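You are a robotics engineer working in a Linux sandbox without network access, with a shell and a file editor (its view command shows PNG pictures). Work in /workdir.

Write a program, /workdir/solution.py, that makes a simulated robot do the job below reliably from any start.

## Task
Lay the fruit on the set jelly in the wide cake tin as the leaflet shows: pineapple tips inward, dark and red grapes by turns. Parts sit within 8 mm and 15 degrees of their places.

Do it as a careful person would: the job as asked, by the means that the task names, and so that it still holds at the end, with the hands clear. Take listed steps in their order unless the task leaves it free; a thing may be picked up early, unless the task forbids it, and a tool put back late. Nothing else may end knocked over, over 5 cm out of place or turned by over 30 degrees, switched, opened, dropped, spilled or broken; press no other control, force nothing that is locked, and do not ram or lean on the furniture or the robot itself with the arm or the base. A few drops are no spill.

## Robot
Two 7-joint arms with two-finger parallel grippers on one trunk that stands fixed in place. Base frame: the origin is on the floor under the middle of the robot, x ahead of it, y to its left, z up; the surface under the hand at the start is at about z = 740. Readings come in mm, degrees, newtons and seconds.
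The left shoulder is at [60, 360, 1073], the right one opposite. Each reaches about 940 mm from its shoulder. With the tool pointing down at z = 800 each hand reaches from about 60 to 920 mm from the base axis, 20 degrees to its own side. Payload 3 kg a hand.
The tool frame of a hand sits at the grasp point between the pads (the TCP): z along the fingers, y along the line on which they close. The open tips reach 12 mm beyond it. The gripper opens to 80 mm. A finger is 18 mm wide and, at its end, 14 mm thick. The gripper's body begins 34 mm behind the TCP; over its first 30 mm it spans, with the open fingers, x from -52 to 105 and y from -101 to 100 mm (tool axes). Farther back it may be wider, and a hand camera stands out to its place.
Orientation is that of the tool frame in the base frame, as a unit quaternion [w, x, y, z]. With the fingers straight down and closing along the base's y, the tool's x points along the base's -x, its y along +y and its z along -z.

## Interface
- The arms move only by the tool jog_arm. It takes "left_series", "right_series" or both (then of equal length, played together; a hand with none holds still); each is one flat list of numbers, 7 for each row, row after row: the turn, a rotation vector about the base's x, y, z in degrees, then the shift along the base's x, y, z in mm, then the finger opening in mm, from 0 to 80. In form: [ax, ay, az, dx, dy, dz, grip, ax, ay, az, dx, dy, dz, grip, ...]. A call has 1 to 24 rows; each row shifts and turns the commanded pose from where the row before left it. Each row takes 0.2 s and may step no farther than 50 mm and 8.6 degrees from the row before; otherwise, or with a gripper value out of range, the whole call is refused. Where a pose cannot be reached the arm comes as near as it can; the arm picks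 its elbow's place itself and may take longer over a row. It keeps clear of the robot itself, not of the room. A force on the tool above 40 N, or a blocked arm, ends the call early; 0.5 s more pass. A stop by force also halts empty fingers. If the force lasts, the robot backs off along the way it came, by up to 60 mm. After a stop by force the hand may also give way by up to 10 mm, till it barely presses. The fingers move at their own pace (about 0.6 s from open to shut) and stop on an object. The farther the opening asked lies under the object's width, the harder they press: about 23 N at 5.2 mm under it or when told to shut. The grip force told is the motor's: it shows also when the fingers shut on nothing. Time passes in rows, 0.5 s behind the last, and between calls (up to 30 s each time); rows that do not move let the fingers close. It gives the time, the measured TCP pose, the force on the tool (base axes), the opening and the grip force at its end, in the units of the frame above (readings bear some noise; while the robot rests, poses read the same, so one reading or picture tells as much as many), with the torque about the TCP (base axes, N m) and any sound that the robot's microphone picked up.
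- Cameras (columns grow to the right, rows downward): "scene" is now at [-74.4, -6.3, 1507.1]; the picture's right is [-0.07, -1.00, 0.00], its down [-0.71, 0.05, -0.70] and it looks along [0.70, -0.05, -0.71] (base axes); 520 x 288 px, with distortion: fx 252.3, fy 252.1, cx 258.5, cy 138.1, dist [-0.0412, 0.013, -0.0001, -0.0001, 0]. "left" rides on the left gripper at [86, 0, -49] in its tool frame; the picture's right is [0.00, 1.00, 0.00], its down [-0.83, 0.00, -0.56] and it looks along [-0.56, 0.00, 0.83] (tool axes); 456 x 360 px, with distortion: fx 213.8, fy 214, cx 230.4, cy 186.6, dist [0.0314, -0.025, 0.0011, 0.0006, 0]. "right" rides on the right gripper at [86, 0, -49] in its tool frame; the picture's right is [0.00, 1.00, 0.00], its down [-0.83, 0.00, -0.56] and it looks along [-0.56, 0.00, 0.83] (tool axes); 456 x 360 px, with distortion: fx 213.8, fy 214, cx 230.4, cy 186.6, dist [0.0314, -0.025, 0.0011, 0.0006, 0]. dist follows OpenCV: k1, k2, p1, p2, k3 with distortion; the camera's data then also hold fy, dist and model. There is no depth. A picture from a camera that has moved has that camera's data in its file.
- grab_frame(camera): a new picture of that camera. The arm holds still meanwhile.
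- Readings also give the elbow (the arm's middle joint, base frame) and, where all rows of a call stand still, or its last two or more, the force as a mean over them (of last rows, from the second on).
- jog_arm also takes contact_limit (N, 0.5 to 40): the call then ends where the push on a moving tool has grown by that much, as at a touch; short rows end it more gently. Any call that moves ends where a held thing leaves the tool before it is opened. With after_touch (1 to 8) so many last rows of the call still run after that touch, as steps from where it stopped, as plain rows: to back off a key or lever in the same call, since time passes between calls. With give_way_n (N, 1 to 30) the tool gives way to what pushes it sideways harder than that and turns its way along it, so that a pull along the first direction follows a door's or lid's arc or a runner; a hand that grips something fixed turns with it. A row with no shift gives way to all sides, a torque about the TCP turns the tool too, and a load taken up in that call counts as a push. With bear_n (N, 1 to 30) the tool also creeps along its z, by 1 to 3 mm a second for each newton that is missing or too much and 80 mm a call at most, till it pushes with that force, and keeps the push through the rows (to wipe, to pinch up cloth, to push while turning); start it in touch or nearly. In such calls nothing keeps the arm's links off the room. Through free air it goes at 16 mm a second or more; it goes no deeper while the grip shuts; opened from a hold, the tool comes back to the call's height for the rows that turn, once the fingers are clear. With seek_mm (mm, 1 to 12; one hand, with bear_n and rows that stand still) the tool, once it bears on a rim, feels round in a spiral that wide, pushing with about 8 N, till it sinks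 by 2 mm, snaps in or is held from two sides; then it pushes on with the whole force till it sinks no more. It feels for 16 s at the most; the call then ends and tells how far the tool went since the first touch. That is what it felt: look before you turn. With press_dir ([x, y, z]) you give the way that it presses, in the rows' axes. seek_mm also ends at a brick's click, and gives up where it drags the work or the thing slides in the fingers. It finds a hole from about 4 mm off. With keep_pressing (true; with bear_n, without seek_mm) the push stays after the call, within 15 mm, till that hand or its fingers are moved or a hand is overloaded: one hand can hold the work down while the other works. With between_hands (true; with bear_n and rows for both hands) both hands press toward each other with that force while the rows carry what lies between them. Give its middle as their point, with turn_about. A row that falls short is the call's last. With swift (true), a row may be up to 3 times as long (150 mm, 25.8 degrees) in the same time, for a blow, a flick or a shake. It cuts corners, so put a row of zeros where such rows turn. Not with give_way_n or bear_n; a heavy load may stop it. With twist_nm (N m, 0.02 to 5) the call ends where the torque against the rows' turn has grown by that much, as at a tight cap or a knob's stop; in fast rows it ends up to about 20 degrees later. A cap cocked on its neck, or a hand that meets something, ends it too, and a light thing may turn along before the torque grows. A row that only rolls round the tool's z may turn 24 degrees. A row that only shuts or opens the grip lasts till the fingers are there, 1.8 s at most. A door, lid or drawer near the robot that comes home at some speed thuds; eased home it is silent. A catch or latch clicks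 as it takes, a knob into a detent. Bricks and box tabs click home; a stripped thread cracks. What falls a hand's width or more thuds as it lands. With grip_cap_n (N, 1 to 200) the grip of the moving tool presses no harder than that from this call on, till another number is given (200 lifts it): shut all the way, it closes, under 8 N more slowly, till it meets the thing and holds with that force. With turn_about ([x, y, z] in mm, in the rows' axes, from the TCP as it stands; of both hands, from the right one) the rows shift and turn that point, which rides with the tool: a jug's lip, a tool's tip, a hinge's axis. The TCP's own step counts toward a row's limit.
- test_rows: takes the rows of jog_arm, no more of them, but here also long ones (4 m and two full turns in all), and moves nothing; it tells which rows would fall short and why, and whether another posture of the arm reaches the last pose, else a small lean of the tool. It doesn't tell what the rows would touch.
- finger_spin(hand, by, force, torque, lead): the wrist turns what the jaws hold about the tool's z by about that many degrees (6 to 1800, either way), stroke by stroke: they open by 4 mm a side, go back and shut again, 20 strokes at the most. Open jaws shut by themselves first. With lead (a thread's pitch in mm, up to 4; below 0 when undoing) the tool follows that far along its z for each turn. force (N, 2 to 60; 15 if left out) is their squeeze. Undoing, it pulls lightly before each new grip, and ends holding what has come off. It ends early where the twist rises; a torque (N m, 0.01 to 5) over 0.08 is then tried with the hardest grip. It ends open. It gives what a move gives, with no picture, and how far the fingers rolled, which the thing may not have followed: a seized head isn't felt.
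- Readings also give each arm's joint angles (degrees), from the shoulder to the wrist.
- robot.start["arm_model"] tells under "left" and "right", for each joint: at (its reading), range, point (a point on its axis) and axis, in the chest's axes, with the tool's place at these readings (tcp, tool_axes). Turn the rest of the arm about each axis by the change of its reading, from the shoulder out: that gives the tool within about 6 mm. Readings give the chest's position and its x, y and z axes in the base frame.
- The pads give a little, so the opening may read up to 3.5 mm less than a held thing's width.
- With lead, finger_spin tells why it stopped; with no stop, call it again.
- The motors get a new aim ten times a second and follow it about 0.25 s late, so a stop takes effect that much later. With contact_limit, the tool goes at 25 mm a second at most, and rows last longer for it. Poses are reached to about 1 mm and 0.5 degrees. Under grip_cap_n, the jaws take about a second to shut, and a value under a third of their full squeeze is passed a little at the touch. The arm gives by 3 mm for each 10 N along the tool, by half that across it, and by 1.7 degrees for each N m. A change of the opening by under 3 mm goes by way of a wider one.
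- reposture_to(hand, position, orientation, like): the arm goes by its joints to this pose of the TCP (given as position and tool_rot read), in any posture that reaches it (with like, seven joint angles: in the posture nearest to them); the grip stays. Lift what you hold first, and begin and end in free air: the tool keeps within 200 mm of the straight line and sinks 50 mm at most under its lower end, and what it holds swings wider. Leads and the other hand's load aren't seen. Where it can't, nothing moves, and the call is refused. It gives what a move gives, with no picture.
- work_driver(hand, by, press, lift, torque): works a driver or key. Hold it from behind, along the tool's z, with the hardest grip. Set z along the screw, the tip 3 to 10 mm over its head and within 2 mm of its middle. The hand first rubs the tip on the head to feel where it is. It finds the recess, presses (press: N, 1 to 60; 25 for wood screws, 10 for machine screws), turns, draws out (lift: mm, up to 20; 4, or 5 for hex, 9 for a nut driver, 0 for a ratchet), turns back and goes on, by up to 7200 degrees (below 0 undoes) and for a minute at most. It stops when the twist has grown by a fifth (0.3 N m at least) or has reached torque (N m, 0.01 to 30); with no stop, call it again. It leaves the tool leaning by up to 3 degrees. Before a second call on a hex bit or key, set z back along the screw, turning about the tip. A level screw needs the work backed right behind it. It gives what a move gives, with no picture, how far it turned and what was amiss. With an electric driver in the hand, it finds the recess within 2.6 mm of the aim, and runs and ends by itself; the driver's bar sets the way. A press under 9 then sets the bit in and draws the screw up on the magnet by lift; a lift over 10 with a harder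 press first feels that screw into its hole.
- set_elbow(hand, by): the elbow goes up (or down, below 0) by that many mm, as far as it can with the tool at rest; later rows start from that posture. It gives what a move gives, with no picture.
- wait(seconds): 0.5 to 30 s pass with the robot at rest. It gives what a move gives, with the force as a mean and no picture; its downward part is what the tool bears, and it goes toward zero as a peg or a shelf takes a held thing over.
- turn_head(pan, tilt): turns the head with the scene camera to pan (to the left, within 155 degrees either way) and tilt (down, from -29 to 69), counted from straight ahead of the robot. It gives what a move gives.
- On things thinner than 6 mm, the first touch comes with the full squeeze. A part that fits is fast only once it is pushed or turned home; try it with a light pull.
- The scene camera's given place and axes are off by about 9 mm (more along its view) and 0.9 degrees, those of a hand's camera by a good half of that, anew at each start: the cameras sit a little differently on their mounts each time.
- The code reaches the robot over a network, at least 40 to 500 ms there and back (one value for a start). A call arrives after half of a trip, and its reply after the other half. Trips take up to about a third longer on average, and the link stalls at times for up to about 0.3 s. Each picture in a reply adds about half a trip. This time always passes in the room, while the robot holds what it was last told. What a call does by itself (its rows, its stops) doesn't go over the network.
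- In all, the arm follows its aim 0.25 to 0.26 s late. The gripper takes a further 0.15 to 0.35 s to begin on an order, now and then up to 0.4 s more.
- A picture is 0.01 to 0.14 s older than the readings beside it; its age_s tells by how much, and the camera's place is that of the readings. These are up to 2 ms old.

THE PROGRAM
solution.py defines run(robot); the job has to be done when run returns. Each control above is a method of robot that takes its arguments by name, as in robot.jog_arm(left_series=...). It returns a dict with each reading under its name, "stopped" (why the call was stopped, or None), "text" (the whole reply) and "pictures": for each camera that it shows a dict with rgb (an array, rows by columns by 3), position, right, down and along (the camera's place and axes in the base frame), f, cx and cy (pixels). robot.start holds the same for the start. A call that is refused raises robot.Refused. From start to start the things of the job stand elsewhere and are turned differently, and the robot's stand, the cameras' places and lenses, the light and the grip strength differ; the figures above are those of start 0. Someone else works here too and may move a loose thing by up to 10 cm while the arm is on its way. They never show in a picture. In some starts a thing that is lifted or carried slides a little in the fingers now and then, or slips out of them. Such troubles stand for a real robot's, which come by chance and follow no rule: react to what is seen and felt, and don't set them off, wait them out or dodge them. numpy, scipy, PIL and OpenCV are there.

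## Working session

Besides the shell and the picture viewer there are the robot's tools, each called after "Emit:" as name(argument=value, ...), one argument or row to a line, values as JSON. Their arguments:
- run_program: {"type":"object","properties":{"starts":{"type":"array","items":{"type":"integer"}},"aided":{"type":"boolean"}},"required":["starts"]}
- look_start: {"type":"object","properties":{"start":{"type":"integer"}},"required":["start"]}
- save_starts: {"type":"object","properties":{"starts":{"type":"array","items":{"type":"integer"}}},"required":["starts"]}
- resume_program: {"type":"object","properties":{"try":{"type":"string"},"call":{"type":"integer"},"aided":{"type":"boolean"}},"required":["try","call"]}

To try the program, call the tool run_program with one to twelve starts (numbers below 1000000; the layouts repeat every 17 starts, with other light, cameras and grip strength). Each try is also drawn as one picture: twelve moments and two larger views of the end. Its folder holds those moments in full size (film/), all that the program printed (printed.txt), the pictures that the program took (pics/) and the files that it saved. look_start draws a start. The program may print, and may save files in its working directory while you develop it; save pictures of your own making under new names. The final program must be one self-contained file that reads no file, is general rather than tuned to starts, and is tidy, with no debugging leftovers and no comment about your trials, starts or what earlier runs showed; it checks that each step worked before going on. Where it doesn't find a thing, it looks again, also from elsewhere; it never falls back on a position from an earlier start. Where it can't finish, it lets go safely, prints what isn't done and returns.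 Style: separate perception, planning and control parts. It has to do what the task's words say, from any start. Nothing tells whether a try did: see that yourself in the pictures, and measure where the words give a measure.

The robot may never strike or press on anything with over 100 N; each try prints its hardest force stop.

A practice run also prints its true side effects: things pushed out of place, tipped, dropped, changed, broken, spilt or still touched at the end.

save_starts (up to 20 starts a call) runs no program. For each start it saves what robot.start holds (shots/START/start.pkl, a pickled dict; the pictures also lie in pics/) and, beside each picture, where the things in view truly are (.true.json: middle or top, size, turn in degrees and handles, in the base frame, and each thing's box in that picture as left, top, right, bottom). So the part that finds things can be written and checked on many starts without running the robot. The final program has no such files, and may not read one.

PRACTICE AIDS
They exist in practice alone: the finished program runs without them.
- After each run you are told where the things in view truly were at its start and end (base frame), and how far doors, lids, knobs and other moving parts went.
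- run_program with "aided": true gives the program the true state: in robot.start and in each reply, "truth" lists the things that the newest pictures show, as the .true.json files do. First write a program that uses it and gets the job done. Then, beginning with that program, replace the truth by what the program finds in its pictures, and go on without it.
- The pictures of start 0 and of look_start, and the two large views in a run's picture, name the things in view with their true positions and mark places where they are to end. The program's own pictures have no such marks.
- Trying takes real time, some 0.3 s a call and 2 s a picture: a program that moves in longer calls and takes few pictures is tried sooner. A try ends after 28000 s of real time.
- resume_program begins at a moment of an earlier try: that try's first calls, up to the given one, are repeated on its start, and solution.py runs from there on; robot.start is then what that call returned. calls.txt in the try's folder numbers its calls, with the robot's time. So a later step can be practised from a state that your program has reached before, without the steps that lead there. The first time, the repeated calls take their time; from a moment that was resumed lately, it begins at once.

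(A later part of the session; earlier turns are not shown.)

Emit:
run_program(
  starts=[1020,1021,1022,1023,1024,1025,1026,1027,1028,1029,1030,1031],
)

```text
start 1020: the program ran to its end; ended at 870 s after 548 calls; force stops 0; side effects: none; picture: runs/031_start1020/film.png
truly, at the start (base frame, mm): wide cake tin middle [636.0, 98.0, 759.0], turned -6.0 degrees; pineapple wedge middle [750.0, 385.0, 751.0], turned -155.0 degrees; kiwi round middle [720.0, -311.0, 746.0], turned -96.0 degrees; pineapple wedge middle [675.0, 350.0, 751.0], turned -84.0 degrees; kiwi round middle [838.0, -361.0, 746.0], turned 66.0 degrees; pineapple wedge middle [837.0, 376.0, 751.0], turned 42.0 degrees; kiwi round middle [628.0, -345.0, 746.0], turned -127.0 degrees; pineapple wedge middle [523.0, 286.0, 747.0], turned 87.0 degrees; kiwi round middle [825.0, -5.0, 746.0], turned 113.0 degrees; pineapple wedge middle [819.0, 117.0, 747.0], turned -96.0 degrees; kiwi round middle [666.0, -181.0, 750.0], turned -72.0 degrees; pineapple wedge middle [762.0, 533.0, 747.0], turned 23.0 degrees; kiwi round middle [586.0, -212.0, 746.0], turned -131.0 degrees; dark grape half middle [576.0, 313.0, 748.0], turned 6.0 degrees; red grape half middle [838.0, -232.0, 752.0], turned -1.0 degrees; dark grape half middle [880.0, 279.0, 752.0], turned 65.0 degrees
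truly, at the end (base frame, mm): wide cake tin middle [635.0, 101.0, 759.0], turned -6.0 degrees; pineapple wedge middle [560.0, 99.0, 763.0], turned 180.0 degrees; kiwi round middle [569.0, 136.0, 762.0], turned -127.0 degrees; pineapple wedge middle [673.0, 35.0, 763.0], turned -60.0 degrees; kiwi round middle [635.0, 173.0, 762.0], turned 156.0 degrees; pineapple wedge middle [709.0, 101.0, 763.0], turned 0.0 degrees; kiwi round middle [573.0, 66.0, 762.0], turned -37.0 degrees; pineapple wedge middle [672.0, 164.0, 763.0], turned 60.0 degrees; kiwi round middle [698.0, 133.0, 762.0], turned -167.0 degrees; pineapple wedge middle [596.0, 162.0, 763.0], turned 120.0 degrees; kiwi round middle [699.0, 65.0, 762.0], turned 18.0 degrees; pineapple wedge middle [599.0, 34.0, 763.0], turned -121.0 degrees; kiwi round middle [636.0, 29.0, 762.0], turned -140.0 degrees; dark grape half middle [634.0, 30.0, 776.0], turned 5.0 degrees; red grape half middle [632.0, 171.0, 776.0], turned 11.0 degrees; dark grape half middle [698.0, 136.0, 776.0], turned 69.0 degrees
Looking again: the fingers did not get the pineapple wedge.
Looking again: the fingers met something on their way down.
Looking again: the fingers did not get the dark grape half.
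Looking again: the fingers did not get the dark grape half.
Looking again: the dark grape half has slipped out.
The fruit lies in the tin as the leaflet shows.

start 1021: the program ran to its end; ended at 866 s after 488 calls; force stops 0; side effects: none; picture: runs/031_start1021/film.png
truly, at the start (base frame, mm): wide cake tin middle [635.0, 150.0, 759.0], turned -90.0 degrees; pineapple wedge middle [561.0, 596.0, 747.0], turned -124.0 degrees; kiwi round middle [452.0, 2.0, 746.0], turned -47.0 degrees; pineapple wedge middle [432.0, 480.0, 747.0], turned -141.0 degrees; kiwi round middle [670.0, -320.0, 746.0], turned 42.0 degrees; pineapple wedge middle [776.0, 356.0, 751.0], turned 165.0 degrees; kiwi round middle [762.0, -24.0, 750.0], turned 50.0 degrees; pineapple wedge middle [439.0, 340.0, 747.0], turned -92.0 degrees; kiwi round middle [642.0, -101.0, 750.0], turned 156.0 degrees; pineapple wedge middle [687.0, 601.0, 747.0], turned 88.0 degrees; kiwi round middle [774.0, -171.0, 750.0], turned -154.0 degrees; pineapple wedge middle [730.0, 422.0, 751.0], turned 18.0 degrees; kiwi round middle [498.0, -133.0, 746.0], turned 80.0 degrees; dark grape half middle [673.0, 506.0, 752.0], turned 64.0 degrees; red grape half middle [572.0, -36.0, 752.0], turned 104.0 degrees; dark grape half middle [550.0, 395.0, 752.0], turned 59.0 degrees
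truly, at the end (base frame, mm): wide cake tin middle [635.0, 150.0, 759.0], turned -90.0 degrees; pineapple wedge middle [597.0, 85.0, 763.0], turned -121.0 degrees; kiwi round middle [572.0, 185.0, 762.0], turned -17.0 degrees; pineapple wedge middle [561.0, 150.0, 763.0], turned 178.0 degrees; kiwi round middle [634.0, 222.0, 762.0], turned -59.0 degrees; pineapple wedge middle [672.0, 85.0, 763.0], turned -60.0 degrees; kiwi round middle [698.0, 184.0, 762.0], turned -14.0 degrees; pineapple wedge middle [596.0, 216.0, 763.0], turned 119.0 degrees; kiwi round middle [696.0, 114.0, 762.0], turned -134.0 degrees; pineapple wedge middle [671.0, 215.0, 763.0], turned 59.0 degrees; kiwi round middle [573.0, 112.0, 762.0], turned 146.0 degrees; pineapple wedge middle [711.0, 150.0, 763.0], turned -3.0 degrees; kiwi round middle [634.0, 78.0, 762.0], turned 80.0 degrees; dark grape half middle [696.0, 185.0, 776.0], turned 73.0 degrees; red grape half middle [697.0, 114.0, 776.0], turned 73.0 degrees; dark grape half middle [634.0, 79.0, 776.0], turned 59.0 degrees
Looking again: the kiwi round has slipped out.
The fruit lies in the tin as the leaflet shows.

start 1022: the program ran to its end; ended at 747 s after 446 calls; force stops 0; side effects: none; picture: runs/031_start1022/film.png
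truly, at the start (base frame, mm): wide cake tin middle [652.0, 103.0, 759.0], turned -87.0 degrees; pineapple wedge middle [606.0, 536.0, 747.0], turned -41.0 degrees; kiwi round middle [564.0, -227.0, 750.0], turned 26.0 degrees; pineapple wedge middle [446.0, 362.0, 747.0], turned 52.0 degrees; kiwi round middle [436.0, -79.0, 746.0], turned -70.0 degrees; pineapple wedge middle [632.0, 352.0, 751.0], turned 35.0 degrees; kiwi round middle [660.0, -165.0, 750.0], turned 4.0 degrees; pineapple wedge middle [589.0, 419.0, 751.0], turned -90.0 degrees; kiwi round middle [603.0, -92.0, 750.0], turned 25.0 degrees; pineapple wedge middle [450.0, 430.0, 747.0], turned 137.0 degrees; kiwi round middle [634.0, -338.0, 746.0], turned 148.0 degrees; pineapple wedge middle [621.0, 289.0, 751.0], turned 127.0 degrees; kiwi round middle [868.0, -184.0, 746.0], turned 67.0 degrees; dark grape half middle [461.0, 162.0, 748.0], turned 21.0 degrees; red grape half middle [620.0, -228.0, 752.0], turned -21.0 degrees; dark grape half middle [908.0, 381.0, 748.0], turned -87.0 degrees
truly, at the end (base frame, mm): wide cake tin middle [652.0, 103.0, 759.0], turned -87.0 degrees; pineapple wedge middle [615.0, 36.0, 763.0], turned -120.0 degrees; kiwi round middle [651.0, 175.0, 762.0], turned 26.0 degrees; pineapple wedge middle [728.0, 104.0, 763.0], turned -1.0 degrees; kiwi round middle [589.0, 68.0, 762.0], turned -60.0 degrees; pineapple wedge middle [690.0, 168.0, 763.0], turned 60.0 degrees; kiwi round middle [590.0, 139.0, 762.0], turned 64.0 degrees; pineapple wedge middle [689.0, 38.0, 763.0], turned -60.0 degrees; kiwi round middle [711.0, 66.0, 762.0], turned -15.0 degrees; pineapple wedge middle [616.0, 166.0, 763.0], turned 118.0 degrees; kiwi round middle [654.0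, 30.0, 762.0], turned 148.0 degrees; pineapple wedge middle [577.0, 104.0, 763.0], turned 180.0 degrees; kiwi round middle [716.0, 139.0, 762.0], turned 146.0 degrees; dark grape half middle [592.0, 141.0, 776.0], turned 81.0 degrees; red grape half middle [715.0, 66.0, 776.0], turned 20.0 degrees; dark grape half middle [714.0, 140.0, 776.0], turned 118.0 degrees
The fruit lies in the tin as the leaflet shows.

start 1023: the program ran to its end; ended at 900 s after 501 calls; force stops 0; side effects: none; picture: runs/031_start1023/film.png
truly, at the start (base frame, mm): wide cake tin middle [650.0, 310.0, 759.0], turned -92.0 degrees; pineapple wedge middle [656.0, 741.0, 747.0], turned -30.0 degrees; kiwi round middle [558.0, -1.0, 750.0], turned -57.0 degrees; pineapple wedge middle [547.0, 771.0, 747.0], turned 30.0 degrees; kiwi round middle [430.0, 19.0, 746.0], turned 102.0 degrees; pineapple wedge middle [365.0, 470.0, 747.0], turned -150.0 degrees; kiwi round middle [758.0, -51.0, 750.0], turned -111.0 degrees; pineapple wedge middle [478.0, 355.0, 747.0], turned -126.0 degrees; kiwi round middle [607.0, -114.0, 746.0], turned 1.0 degrees; pineapple wedge middle [619.0, 647.0, 751.0], turned 95.0 degrees; kiwi round middle [764.0, 79.0, 750.0], turned -1.0 degrees; pineapple wedge middle [620.0, 566.0, 751.0], turned -8.0 degrees; kiwi round middle [667.0, 112.0, 750.0], turned -139.0 degrees; dark grape half middle [868.0, 583.0, 748.0], turned 21.0 degrees; red grape half middle [484.0, 91.0, 748.0], turned -37.0 degrees; dark grape half middle [721.0, 736.0, 748.0], turned -68.0 degrees
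truly, at the end (base frame, mm): wide cake tin middle [649.0, 311.0, 759.0], turned -92.0 degrees; pineapple wedge middle [611.0, 246.0, 763.0], turned -121.0 degrees; kiwi round middle [587.0, 274.0, 762.0], turned -67.0 degrees; pineapple wedge middle [686.0, 375.0, 763.0], turned 59.0 degrees; kiwi round middle [713.0, 346.0, 762.0], turned 23.0 degrees; pineapple wedge middle [573.0, 311.0, 763.0], turned -180.0 degrees; kiwi round middle [649.0, 383.0, 762.0], turned -119.0 degrees; pineapple wedge middle [611.0, 376.0, 763.0], turned 120.0 degrees; kiwi round middle [712.0, 275.0, 762.0], turned -20.0 degrees; pineapple wedge middle [726.0, 310.0, 763.0], turned 2.0 degrees; kiwi round middle [651.0, 237.0, 762.0], turned 8.0 degrees; pineapple wedge middle [687.0, 245.0, 763.0], turned -59.0 degrees; kiwi round middle [586.0, 347.0, 762.0], turned -129.0 degrees; dark grape half middle [711.0, 347.0, 776.0], turned -1.0 degrees; red grape half middle [712.0, 274.0, 776.0], turned -27.0 degrees; dark grape half middle [587.0, 348.0, 776.0], turned -49.0 degrees
Looking again: the pineapple wedge does not show as expected.
Looking again: the pineapple wedge has slipped out.
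Looking again: the kiwi round has slipped out.
The fruit lies in the tin as the leaflet shows.

start 1024: the program ran to its end; ended at 907 s after 580 calls; force stops 0; side effects: none; picture: runs/031_start1024/film.png
truly, at the start (base frame, mm): wide cake tin middle [640.0, 160.0, 759.0], turned -94.0 degrees; pineapple wedge middle [473.0, 140.0, 747.0], turned -79.0 degrees; kiwi round middle [461.0, -33.0, 746.0], turned -51.0 degrees; pineapple wedge middle [540.0, 353.0, 751.0], turned 80.0 degrees; kiwi round middle [743.0, -30.0, 750.0], turned -122.0 degrees; pineapple wedge middle [555.0, 430.0, 751.0], turned -86.0 degrees; kiwi round middle [785.0, -290.0, 746.0], turned -63.0 degrees; pineapple wedge middle [445.0, 487.0, 747.0], turned 15.0 degrees; kiwi round middle [492.0, -184.0, 746.0], turned 163.0 degrees; pineapple wedge middle [693.0, 492.0, 751.0], turned 175.0 degrees; kiwi round middle [572.0, -78.0, 750.0], turned 24.0 degrees; pineapple wedge middle [595.0, 352.0, 751.0], turned -47.0 degrees; kiwi round middle [676.0, -277.0, 746.0], turned 67.0 degrees; dark grape half middle [427.0, 340.0, 748.0], turned -105.0 degrees; red grape half middle [604.0, -17.0, 752.0], turned 71.0 degrees; dark grape half middle [735.0, 390.0, 752.0], turned -3.0 degrees
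truly, at the end (base frame, mm): wide cake tin middle [641.0, 162.0, 759.0], turned -94.0 degrees; pineapple wedge middle [603.0, 95.0, 763.0], turned -119.0 degrees; kiwi round middle [579.0, 127.0, 762.0], turned -40.0 degrees; pineapple wedge middle [601.0, 227.0, 763.0], turned 117.0 degrees; kiwi round middle [704.0, 198.0, 762.0], turned -112.0 degrees; pineapple wedge middle [679.0, 224.0, 763.0], turned 60.0 degrees; kiwi round middle [577.0, 198.0, 762.0], turned -43.0 degrees; pineapple wedge middle [716.0, 162.0, 763.0], turned -1.0 degrees; kiwi round middle [701.0, 125.0, 762.0], turned -159.0 degrees; pineapple wedge middle [563.0, 160.0, 763.0], turned 178.0 degrees; kiwi round middle [640.0, 89.0, 762.0], turned 24.0 degrees; pineapple wedge middle [679.0, 96.0, 763.0], turned -61.0 degrees; kiwi round middle [644.0, 234.0, 762.0], turned 114.0 degrees; dark grape half middle [579.0, 197.0, 776.0], turned -106.0 degrees; red grape half middle [579.0, 126.0, 776.0], turned 81.0 degrees; dark grape half middle [640.0, 90.0, 776.0], turned -43.0 degrees
Looking again: the pineapple wedge does not show as expected.
Looking again: the pineapple wedge has slipped out.
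Looking again: the pineapple wedge does not show as expected.
Looking again: the pineapple wedge has slipped out.
Looking again: it is not sure how the pineapple wedge lies.
Looking again: the kiwi round has slipped out.
Looking again: the fingers met something on their way down.
The fruit lies in the tin as the leaflet shows.

start 1025: the program ran to its end; ended at 949 s after 484 calls; force stops 0; side effects: none; picture: runs/031_start1025/film.png
truly, at the start (base frame, mm): wide cake tin middle [664.0, 205.0, 759.0], turned -87.0 degrees; pineapple wedge middle [746.0, 455.0, 751.0], turned 48.0 degrees; kiwi round middle [646.0, -66.0, 750.0], turned -94.0 degrees; pineapple wedge middle [656.0, 500.0, 751.0], turned -29.0 degrees; kiwi round middle [552.0, -155.0, 750.0], turned 141.0 degrees; pineapple wedge middle [466.0, 451.0, 747.0], turned -173.0 degrees; kiwi round middle [626.0, -284.0, 746.0], turned 124.0 degrees; pineapple wedge middle [678.0, 412.0, 751.0], turned -8.0 degrees; kiwi round middle [709.0, 20.0, 750.0], turned -20.0 degrees; pineapple wedge middle [593.0, 522.0, 751.0], turned 117.0 degrees; kiwi round middle [428.0, -118.0, 746.0], turned 92.0 degrees; pineapple wedge middle [894.0, 498.0, 747.0], turned -15.0 degrees; kiwi round middle [838.0, -92.0, 746.0], turned -52.0 degrees; dark grape half middle [666.0, 638.0, 748.0], turned -74.0 degrees; red grape half middle [656.0, -212.0, 748.0], turned -6.0 degrees; dark grape half middle [475.0, 619.0, 748.0], turned 153.0 degrees
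truly, at the end (base frame, mm): wide cake tin middle [664.0, 205.0, 759.0], turned -87.0 degrees; pineapple wedge middle [627.0, 268.0, 763.0], turned 119.0 degrees; kiwi round middle [664.0, 276.0, 762.0], turned -65.0 degrees; pineapple wedge middle [700.0, 139.0, 763.0], turned -59.0 degrees; kiwi round middle [601.0, 242.0, 762.0], turned -169.0 degrees; pineapple wedge middle [590.0, 206.0, 763.0], turned -180.0 degrees; kiwi round middle [662.0, 132.0, 762.0], turned 119.0 degrees; pineapple wedge middle [703.0, 273.0, 763.0], turned 59.0 degrees; kiwi round middle [726.0, 242.0, 762.0], turned -20.0 degrees; pineapple wedge middle [740.0, 205.0, 763.0], turned 0.0 degrees; kiwi round middle [726.0, 169.0, 762.0], turned 92.0 degrees; pineapple wedge middle [627.0, 140.0, 763.0], turned -120.0 degrees; kiwi round middle [602.0, 171.0, 762.0], turned -102.0 degrees; dark grape half middle [665.0, 135.0, 776.0], turned -84.0 degrees; red grape half middle [665.0, 277.0, 776.0], turned -57.0 degrees; dark grape half middle [728.0, 241.0, 776.0], turned -157.0 degrees
Looking again: the pineapple wedge does not show as expected.
The fruit lies in the tin as the leaflet shows.

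start 1026: the program ran to its end; ended at 874 s after 531 calls; force stops 0; side effects: none; picture: runs/031_start1026/film.png
truly, at the start (base frame, mm): wide cake tin middle [604.0, 57.0, 759.0], turned -90.0 degrees; pineapple wedge middle [671.0, 470.0, 747.0], turned 11.0 degrees; kiwi round middle [723.0, -386.0, 746.0], turned -69.0 degrees; pineapple wedge middle [458.0, 311.0, 747.0], turned -52.0 degrees; kiwi round middle [768.0, -304.0, 750.0], turned 58.0 degrees; pineapple wedge middle [776.0, 239.0, 751.0], turned 51.0 degrees; kiwi round middle [445.0, -95.0, 746.0], turned 82.0 degrees; pineapple wedge middle [546.0, 484.0, 747.0], turned 2.0 degrees; kiwi round middle [756.0, -124.0, 750.0], turned -18.0 degrees; pineapple wedge middle [912.0, 299.0, 747.0], turned -86.0 degrees; kiwi round middle [611.0, -145.0, 750.0], turned 66.0 degrees; pineapple wedge middle [799.0, 446.0, 747.0], turned 135.0 degrees; kiwi round middle [608.0, -227.0, 750.0], turned -33.0 degrees; dark grape half middle [603.0, 257.0, 752.0], turned 175.0 degrees; red grape half middle [497.0, -174.0, 748.0], turned 140.0 degrees; dark grape half middle [831.0, 348.0, 748.0], turned -88.0 degrees
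truly, at the end (base frame, mm): wide cake tin middle [604.0, 58.0, 759.0], turned -90.0 degrees; pineapple wedge middle [640.0, 121.0, 763.0], turned 60.0 degrees; kiwi round middle [539.0, 19.0, 762.0], turned 22.0 degrees; pineapple wedge middle [643.0, -8.0, 763.0], turned -61.0 degrees; kiwi round middle [664.0, 95.0, 762.0], turned 22.0 degrees; pineapple wedge middle [564.0, -9.0, 763.0], turned -121.0 degrees; kiwi round middle [541.0, 93.0, 762.0], turned 93.0 degrees; pineapple wedge middle [678.0, 58.0, 763.0], turned -3.0 degrees; kiwi round middle [666.0, 23.0, 762.0], turned 67.0 degrees; pineapple wedge middle [527.0, 55.0, 763.0], turned -180.0 degrees; kiwi round middle [604.0, -14.0, 762.0], turned 37.0 degrees; pineapple wedge middle [569.0, 123.0, 763.0], turned 119.0 degrees; kiwi round middle [604.0, 128.0, 762.0], turned -33.0 degrees; dark grape half middle [541.0, 93.0, 776.0], turned -124.0 degrees; red grape half middle [604.0, 129.0, 776.0], turned 141.0 degrees; dark grape half middle [663.0, 95.0, 776.0], turned -109.0 degrees
Looking again: the fingers met something on their way down.
Looking again: the fingers met something on their way down.
Looking again: the kiwi round has slipped out.
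Looking again: the kiwi round has slipped out.
The fruit lies in the tin as the leaflet shows.

start 1027: the program ran to its end; ended at 1291 s after 702 calls; force stops 0; side effects: none; picture: runs/031_start1027/film.png
truly, at the start (base frame, mm): wide cake tin middle [641.0, 58.0, 759.0], turned -92.0 degrees; pineapple wedge middle [670.0, 479.0, 747.0], turned 156.0 degrees; kiwi round middle [575.0, -215.0, 750.0], turned -90.0 degrees; pineapple wedge middle [493.0, 497.0, 747.0], turned -29.0 degrees; kiwi round middle [553.0, -138.0, 750.0], turned 103.0 degrees; pineapple wedge middle [575.0, 515.0, 747.0], turned 62.0 degrees; kiwi round middle [676.0, -233.0, 750.0], turned 109.0 degrees; pineapple wedge middle [551.0, 397.0, 751.0], turned -113.0 degrees; kiwi round middle [408.0, -342.0, 746.0], turned 47.0 degrees; pineapple wedge middle [498.0, 327.0, 747.0], turned -101.0 degrees; kiwi round middle [776.0, -146.0, 750.0], turned 174.0 degrees; pineapple wedge middle [737.0, 296.0, 751.0], turned 87.0 degrees; kiwi round middle [679.0, -139.0, 750.0], turned 150.0 degrees; red grape half middle [484.0, -8.0, 748.0], turned -150.0 degrees; dark grape half middle [613.0, 283.0, 752.0], turned -64.0 degrees; red grape half middle [422.0, -178.0, 748.0], turned -63.0 degrees
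truly, at the end (base frame, mm): wide cake tin middle [637.0, 52.0, 759.0], turned -92.0 degrees; pineapple wedge middle [563.0, 52.0, 763.0], turned -179.0 degrees; kiwi round middle [576.0, 15.0, 762.0], turned 32.0 degrees; pineapple wedge middle [676.0, -13.0, 763.0], turned -61.0 degrees; kiwi round middle [637.0, -18.0, 762.0], turned 143.0 degrees; pineapple wedge middle [674.0, 120.0, 763.0], turned 60.0 degrees; kiwi round middle [573.0, 89.0, 762.0], turned -160.0 degrees; pineapple wedge middle [602.0, 120.0, 763.0], turned 119.0 degrees; kiwi round middle [638.0, 124.0, 762.0], turned 47.0 degrees; pineapple wedge middle [600.0, -14.0, 763.0], turned -121.0 degrees; kiwi round middle [699.0, 16.0, 762.0], turned -127.0 degrees; pineapple wedge middle [712.0, 51.0, 763.0], turned 1.0 degrees; kiwi round middle [699.0, 85.0, 762.0], turned 150.0 degrees; dark grape half middle [575.0, 86.0, 776.0], turned 146.0 degrees; red grape half middle [637.0, 124.0, 776.0], turned -139.0 degrees; dark grape half middle [638.0, -21.0, 776.0], turned -65.0 degrees
Looking again: the pineapple wedge does not show as expected.
Looking again: the pineapple wedge does not show as expected.
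Looking again: the pineapple wedge does not show as expected.
Looking again: the fingers did not get the kiwi round.
Looking again: the fingers met something on their way down.
Looking again: the fingers did not get the pineapple wedge.
The fruit lies in the tin as the leaflet shows.

start 1028: the program ran to its end; ended at 802 s after 494 calls; force stops 0; side effects: none; picture: runs/031_start1028/film.png
truly, at the start (base frame, mm): wide cake tin middle [659.0, 84.0, 759.0], turned -90.0 degrees; pineapple wedge middle [478.0, 222.0, 747.0], turned -15.0 degrees; kiwi round middle [648.0, -106.0, 750.0], turned -21.0 degrees; pineapple wedge middle [618.0, 446.0, 751.0], turned -138.0 degrees; kiwi round middle [664.0, -222.0, 750.0], turned 34.0 degrees; pineapple wedge middle [592.0, 510.0, 747.0], turned 85.0 degrees; kiwi round middle [760.0, -101.0, 750.0], turned -78.0 degrees; pineapple wedge middle [576.0, 356.0, 751.0], turned 164.0 degrees; kiwi round middle [439.0, -63.0, 746.0], turned -46.0 degrees; pineapple wedge middle [448.0, 439.0, 747.0], turned 162.0 degrees; kiwi round middle [651.0, -414.0, 746.0], turned -73.0 degrees; pineapple wedge middle [857.0, 505.0, 747.0], turned -179.0 degrees; kiwi round middle [919.0, -171.0, 746.0], turned -145.0 degrees; dark grape half middle [670.0, 337.0, 752.0], turned 106.0 degrees; red grape half middle [748.0, -230.0, 752.0], turned -124.0 degrees; dark grape half middle [721.0, 442.0, 752.0], turned -58.0 degrees
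truly, at the end (base frame, mm): wide cake tin middle [658.0, 84.0, 759.0], turned -90.0 degrees; pineapple wedge middle [733.0, 83.0, 763.0], turned 0.0 degrees; kiwi round middle [596.0, 49.0, 762.0], turned -11.0 degrees; pineapple wedge middle [696.0, 18.0, 763.0], turned -61.0 degrees; kiwi round middle [595.0, 119.0, 762.0], turned 4.0 degrees; pineapple wedge middle [695.0, 149.0, 763.0], turned 61.0 degrees; kiwi round middle [659.0, 156.0, 762.0], turned -108.0 degrees; pineapple wedge middle [583.0, 84.0, 763.0], turned -180.0 degrees; kiwi round middle [660.0, 13.0, 762.0], turned -15.0 degrees; pineapple wedge middle [621.0, 148.0, 763.0], turned 120.0 degrees; kiwi round middle [721.0, 50.0, 762.0], turned 17.0 degrees; pineapple wedge middle [622.0, 21.0, 763.0], turned -121.0 degrees; kiwi round middle [722.0, 117.0, 762.0], turned 173.0 degrees; dark grape half middle [659.0, 11.0, 776.0], turned 106.0 degrees; red grape half middle [721.0, 49.0, 776.0], turned -74.0 degrees; dark grape half middle [720.0, 122.0, 776.0], turned -179.0 degrees
Looking again: the pineapple wedge does not show as expected.
Looking again: the fingers did not get the dark grape half.
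The fruit lies in the tin as the leaflet shows.

start 1029: the program ran to its end; ended at 889 s after 462 calls; force stops 0; side effects: none; picture: runs/031_start1029/film.png
truly, at the start (base frame, mm): wide cake tin middle [625.0, 88.0, 759.0], turned -90.0 degrees; pineapple wedge middle [420.0, 439.0, 747.0], turned -123.0 degrees; kiwi round middle [546.0, -219.0, 750.0], turned -156.0 degrees; pineapple wedge middle [480.0, 444.0, 747.0], turned 117.0 degrees; kiwi round middle [887.0, -174.0, 746.0], turned 142.0 degrees; pineapple wedge middle [555.0, 416.0, 751.0], turned -151.0 degrees; kiwi round middle [622.0, -169.0, 750.0], turned 52.0 degrees; pineapple wedge middle [463.0, 372.0, 747.0], turned 55.0 degrees; kiwi round middle [761.0, -79.0, 750.0], turned 44.0 degrees; pineapple wedge middle [614.0, 367.0, 751.0], turned 116.0 degrees; kiwi round middle [726.0, -248.0, 750.0], turned 32.0 degrees; pineapple wedge middle [863.0, 537.0, 747.0], turned -116.0 degrees; kiwi round middle [456.0, -187.0, 746.0], turned -78.0 degrees; dark grape half middle [676.0, 558.0, 748.0], turned -117.0 degrees; red grape half middle [670.0, -106.0, 752.0], turned -13.0 degrees; dark grape half middle [750.0, 432.0, 752.0], turned 7.0 degrees
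truly, at the end (base frame, mm): wide cake tin middle [625.0, 87.0, 759.0], turned -90.0 degrees; pineapple wedge middle [551.0, 86.0, 763.0], turned -180.0 degrees; kiwi round middle [562.0, 49.0, 762.0], turned -65.0 degrees; pineapple wedge middle [587.0, 21.0, 763.0], turned -123.0 degrees; kiwi round middle [688.0, 124.0, 762.0], turned 172.0 degrees; pineapple wedge middle [699.0, 85.0, 763.0], turned 1.0 degrees; kiwi round middle [625.0, 14.0, 762.0], turned 82.0 degrees; pineapple wedge middle [662.0, 151.0, 763.0], turned 60.0 degrees; kiwi round middle [563.0, 124.0, 762.0], turned 53.0 degrees; pineapple wedge middle [586.0, 153.0, 763.0], turned 120.0 degrees; kiwi round middle [688.0, 50.0, 762.0], turned -158.0 degrees; pineapple wedge middle [662.0, 21.0, 763.0], turned -62.0 degrees; kiwi round middle [625.0, 158.0, 762.0], turned -68.0 degrees; dark grape half middle [563.0, 121.0, 776.0], turned -77.0 degrees; red grape half middle [625.0, 158.0, 776.0], turned 7.0 degrees; dark grape half middle [626.0, 15.0, 776.0], turned 8.0 degrees
Looking again: the pineapple wedge has slipped out.
The fruit lies in the tin as the leaflet shows.

start 1030: the program ran to its end; ended at 850 s after 544 calls; force stops 0; side effects: none; picture: runs/031_start1030/film.png
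truly, at the start (base frame, mm): wide cake tin middle [647.0, 191.0, 759.0], turned -92.0 degrees; pineapple wedge middle [751.0, 431.0, 751.0], turned 49.0 degrees; kiwi round middle [437.0, 7.0, 746.0], turned 150.0 degrees; pineapple wedge middle [504.0, 377.0, 747.0], turned 123.0 degrees; kiwi round middle [430.0, -158.0, 746.0], turned 177.0 degrees; pineapple wedge middle [447.0, 339.0, 747.0], turned 73.0 degrees; kiwi round middle [546.0, -220.0, 746.0], turned 91.0 degrees; pineapple wedge middle [656.0, 485.0, 751.0], turned 67.0 degrees; kiwi round middle [595.0, -23.0, 750.0], turned -168.0 degrees; pineapple wedge middle [692.0, 650.0, 747.0], turned 38.0 degrees; kiwi round middle [662.0, -80.0, 750.0], turned 13.0 degrees; pineapple wedge middle [904.0, 468.0, 747.0], turned -167.0 degrees; kiwi round middle [822.0, -93.0, 746.0], turned -10.0 degrees; dark grape half middle [561.0, 482.0, 752.0], turned 82.0 degrees; red grape half middle [724.0, 19.0, 752.0], turned -60.0 degrees; dark grape half middle [868.0, 595.0, 748.0], turned 94.0 degrees
truly, at the end (base frame, mm): wide cake tin middle [645.0, 193.0, 759.0], turned -92.0 degrees; pineapple wedge middle [609.0, 256.0, 763.0], turned 120.0 degrees; kiwi round middle [581.0, 157.0, 762.0], turned 90.0 degrees; pineapple wedge middle [608.0, 129.0, 763.0], turned -120.0 degrees; kiwi round middle [707.0, 157.0, 762.0], turned 117.0 degrees; pineapple wedge middle [718.0, 195.0, 763.0], turned -1.0 degrees; kiwi round middle [644.0, 121.0, 762.0], turned 31.0 degrees; pineapple wedge middle [682.0, 130.0, 763.0], turned -61.0 degrees; kiwi round middle [709.0, 228.0, 762.0], turned 162.0 degrees; pineapple wedge middle [681.0, 259.0, 763.0], turned 60.0 degrees; kiwi round middle [581.0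, 230.0, 762.0], turned -16.0 degrees; pineapple wedge middle [568.0, 194.0, 763.0], turned -180.0 degrees; kiwi round middle [645.0, 267.0, 762.0], turned 0.0 degrees; dark grape half middle [645.0, 122.0, 776.0], turned 83.0 degrees; red grape half middle [707.0, 158.0, 776.0], turned -80.0 degrees; dark grape half middle [581.0, 228.0, 776.0], turned 94.0 degrees
Looking again: the pineapple wedge does not show as expected.
Looking again: the pineapple wedge does not show as expected.
Looking again: the tin has been moved.
Looking again: it is not sure how the pineapple wedge lies.
Looking again: the pineapple wedge does not show as expected.
The fruit lies in the tin as the leaflet shows.

start 1031: the program ran to its end; ended at 672 s after 417 calls; force stops 0; side effects: none; picture: runs/031_start1031/film.png
truly, at the start (base frame, mm): wide cake tin middle [650.0, 101.0, 759.0], turned 93.0 degrees; pineapple wedge middle [595.0, 290.0, 751.0], turned 44.0 degrees; kiwi round middle [802.0, -320.0, 746.0], turned 77.0 degrees; pineapple wedge middle [376.0, 344.0, 747.0], turned 128.0 degrees; kiwi round middle [461.0, -206.0, 746.0], turned 32.0 degrees; pineapple wedge middle [761.0, 276.0, 751.0], turned 16.0 degrees; kiwi round middle [480.0, -86.0, 746.0], turned -53.0 degrees; pineapple wedge middle [534.0, 506.0, 747.0], turned 33.0 degrees; kiwi round middle [613.0, -88.0, 750.0], turned 62.0 degrees; pineapple wedge middle [452.0, 381.0, 747.0], turned -59.0 degrees; kiwi round middle [712.0, -124.0, 750.0], turned -152.0 degrees; pineapple wedge middle [820.0, 514.0, 747.0], turned 47.0 degrees; kiwi round middle [769.0, -249.0, 750.0], turned 5.0 degrees; dark grape half middle [726.0, 530.0, 748.0], turned -14.0 degrees; red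 grape half middle [438.0, -1.0, 748.0], turned -50.0 degrees; dark grape half middle [638.0, 379.0, 752.0], turned 87.0 degrees
truly, at the end (base frame, mm): wide cake tin middle [650.0, 101.0, 759.0], turned 93.0 degrees; pineapple wedge middle [576.0, 103.0, 763.0], turned -179.0 degrees; kiwi round middle [713.0, 64.0, 762.0], turned 77.0 degrees; pineapple wedge middle [614.0, 165.0, 763.0], turned 118.0 degrees; kiwi round middle [712.0, 139.0, 762.0], turned -39.0 degrees; pineapple wedge middle [614.0, 37.0, 763.0], turned -122.0 degrees; kiwi round middle [651.0, 31.0, 762.0], turned -53.0 degrees; pineapple wedge middle [726.0, 100.0, 763.0], turned 0.0 degrees; kiwi round middle [588.0, 65.0, 762.0], turned 72.0 degrees; pineapple wedge middle [688.0, 36.0, 763.0], turned -59.0 degrees; kiwi round middle [586.0, 137.0, 762.0], turned -93.0 degrees; pineapple wedge middle [687.0, 166.0, 763.0], turned 57.0 degrees; kiwi round middle [649.0, 173.0, 762.0], turned -55.0 degrees; dark grape half middle [713.0, 138.0, 776.0], turned 46.0 degrees; red grape half middle [589.0, 65.0, 776.0], turned -50.0 degrees; dark grape half middle [589.0, 138.0, 776.0], turned 147.0 degrees
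The fruit lies in the tin as the leaflet shows.
```

```bash
cd /workdir; md5sum solution.py keep/solution_final_2200.py; ls runs | tail -20; ls runs/031_start1020 runs/031_start1020/pics | head -80
```

```text
99fb50f6d27697be468d566a5e518a35  solution.py
99fb50f6d27697be468d566a5e518a35  keep/solution_final_2200.py
029_start319
029_start322
030_start307
030_start310
030_start311
030_start314
030_start319
030_start322
031_start1020
031_start1021
031_start1022
031_start1023
031_start1024
031_start1025
031_start1026
031_start1027
031_start1028
031_start1029
031_start1030
031_start1031
runs/031_start1020:
calls.txt
film
film.png
pics
printed.txt
solution.py

runs/031_start1020/pics:
000_left.json
000_left.png
000_right.json
000_right.png
000_scene.json
000_scene.png
006_left.json
006_left.png
009_left.json
009_left.png
013_left.json
013_left.png
016_left.json
016_left.png
021_right.json
021_right.png
024_right.json
024_right.png
028_right.json
028_right.png
031_right.json
031_right.png
035_right.json
035_right.png
039_right.json
039_right.png
042_right.json
042_right.png
046_right.json
046_right.png
049_right.json
049_right.png
057_left.json
057_left.png
060_left.json
060_left.png
064_left.json
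064_left.png
067_left.json
067_left.png
071_left.json
071_left.png
075_left.json
075_left.png
079_left.json
079_left.png
082_left.json
082_left.png
088_left.json
088_left.png
096_left.json
096_left.png
103_left.json
103_left.png
106_left.json
106_left.png
109_left.json
109_left.png
113_left.json
113_left.png
117_left.json
117_left.png
126_left.json
126_left.png
132_left.json
132_left.png
136_left.json
136_left.png
144_left.json
144_left.png
150_left.json
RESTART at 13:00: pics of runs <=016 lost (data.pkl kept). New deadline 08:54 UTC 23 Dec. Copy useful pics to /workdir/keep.
Exp 016: grape stable at tilt 100,135,162,180; strawberry on side 107; wedge on end/side 90. Grip lean -28 -> release +50 (78 deg) rights strawberry, wedge; grape needs 2+ steps. Grape dropped on flat table stays upright 9/9.
Design: single view = glance (confirm/refine only); study(point) = 3 views + multi-view review (6-DOF), strays first, clear-the-way fallback.
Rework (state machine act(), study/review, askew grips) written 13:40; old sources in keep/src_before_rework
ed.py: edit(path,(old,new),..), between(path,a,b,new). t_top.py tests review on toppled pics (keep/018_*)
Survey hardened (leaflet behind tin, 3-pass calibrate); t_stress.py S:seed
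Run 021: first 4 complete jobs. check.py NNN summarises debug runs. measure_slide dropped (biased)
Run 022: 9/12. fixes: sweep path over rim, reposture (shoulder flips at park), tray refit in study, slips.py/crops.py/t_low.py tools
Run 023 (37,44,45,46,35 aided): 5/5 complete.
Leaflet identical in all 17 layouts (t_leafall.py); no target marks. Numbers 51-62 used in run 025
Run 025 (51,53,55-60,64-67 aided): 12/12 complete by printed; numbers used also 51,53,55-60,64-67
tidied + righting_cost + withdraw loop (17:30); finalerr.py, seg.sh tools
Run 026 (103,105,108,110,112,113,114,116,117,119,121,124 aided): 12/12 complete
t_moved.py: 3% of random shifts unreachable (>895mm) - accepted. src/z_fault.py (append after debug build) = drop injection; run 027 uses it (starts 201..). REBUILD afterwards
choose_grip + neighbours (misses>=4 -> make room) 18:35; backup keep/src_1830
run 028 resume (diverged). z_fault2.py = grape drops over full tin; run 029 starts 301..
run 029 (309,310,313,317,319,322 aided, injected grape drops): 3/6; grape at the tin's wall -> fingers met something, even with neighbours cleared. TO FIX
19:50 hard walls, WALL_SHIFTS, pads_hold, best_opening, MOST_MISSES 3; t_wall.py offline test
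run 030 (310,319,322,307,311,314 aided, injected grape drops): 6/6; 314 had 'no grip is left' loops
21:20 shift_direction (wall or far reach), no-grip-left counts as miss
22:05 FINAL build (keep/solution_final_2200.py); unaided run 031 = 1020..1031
```

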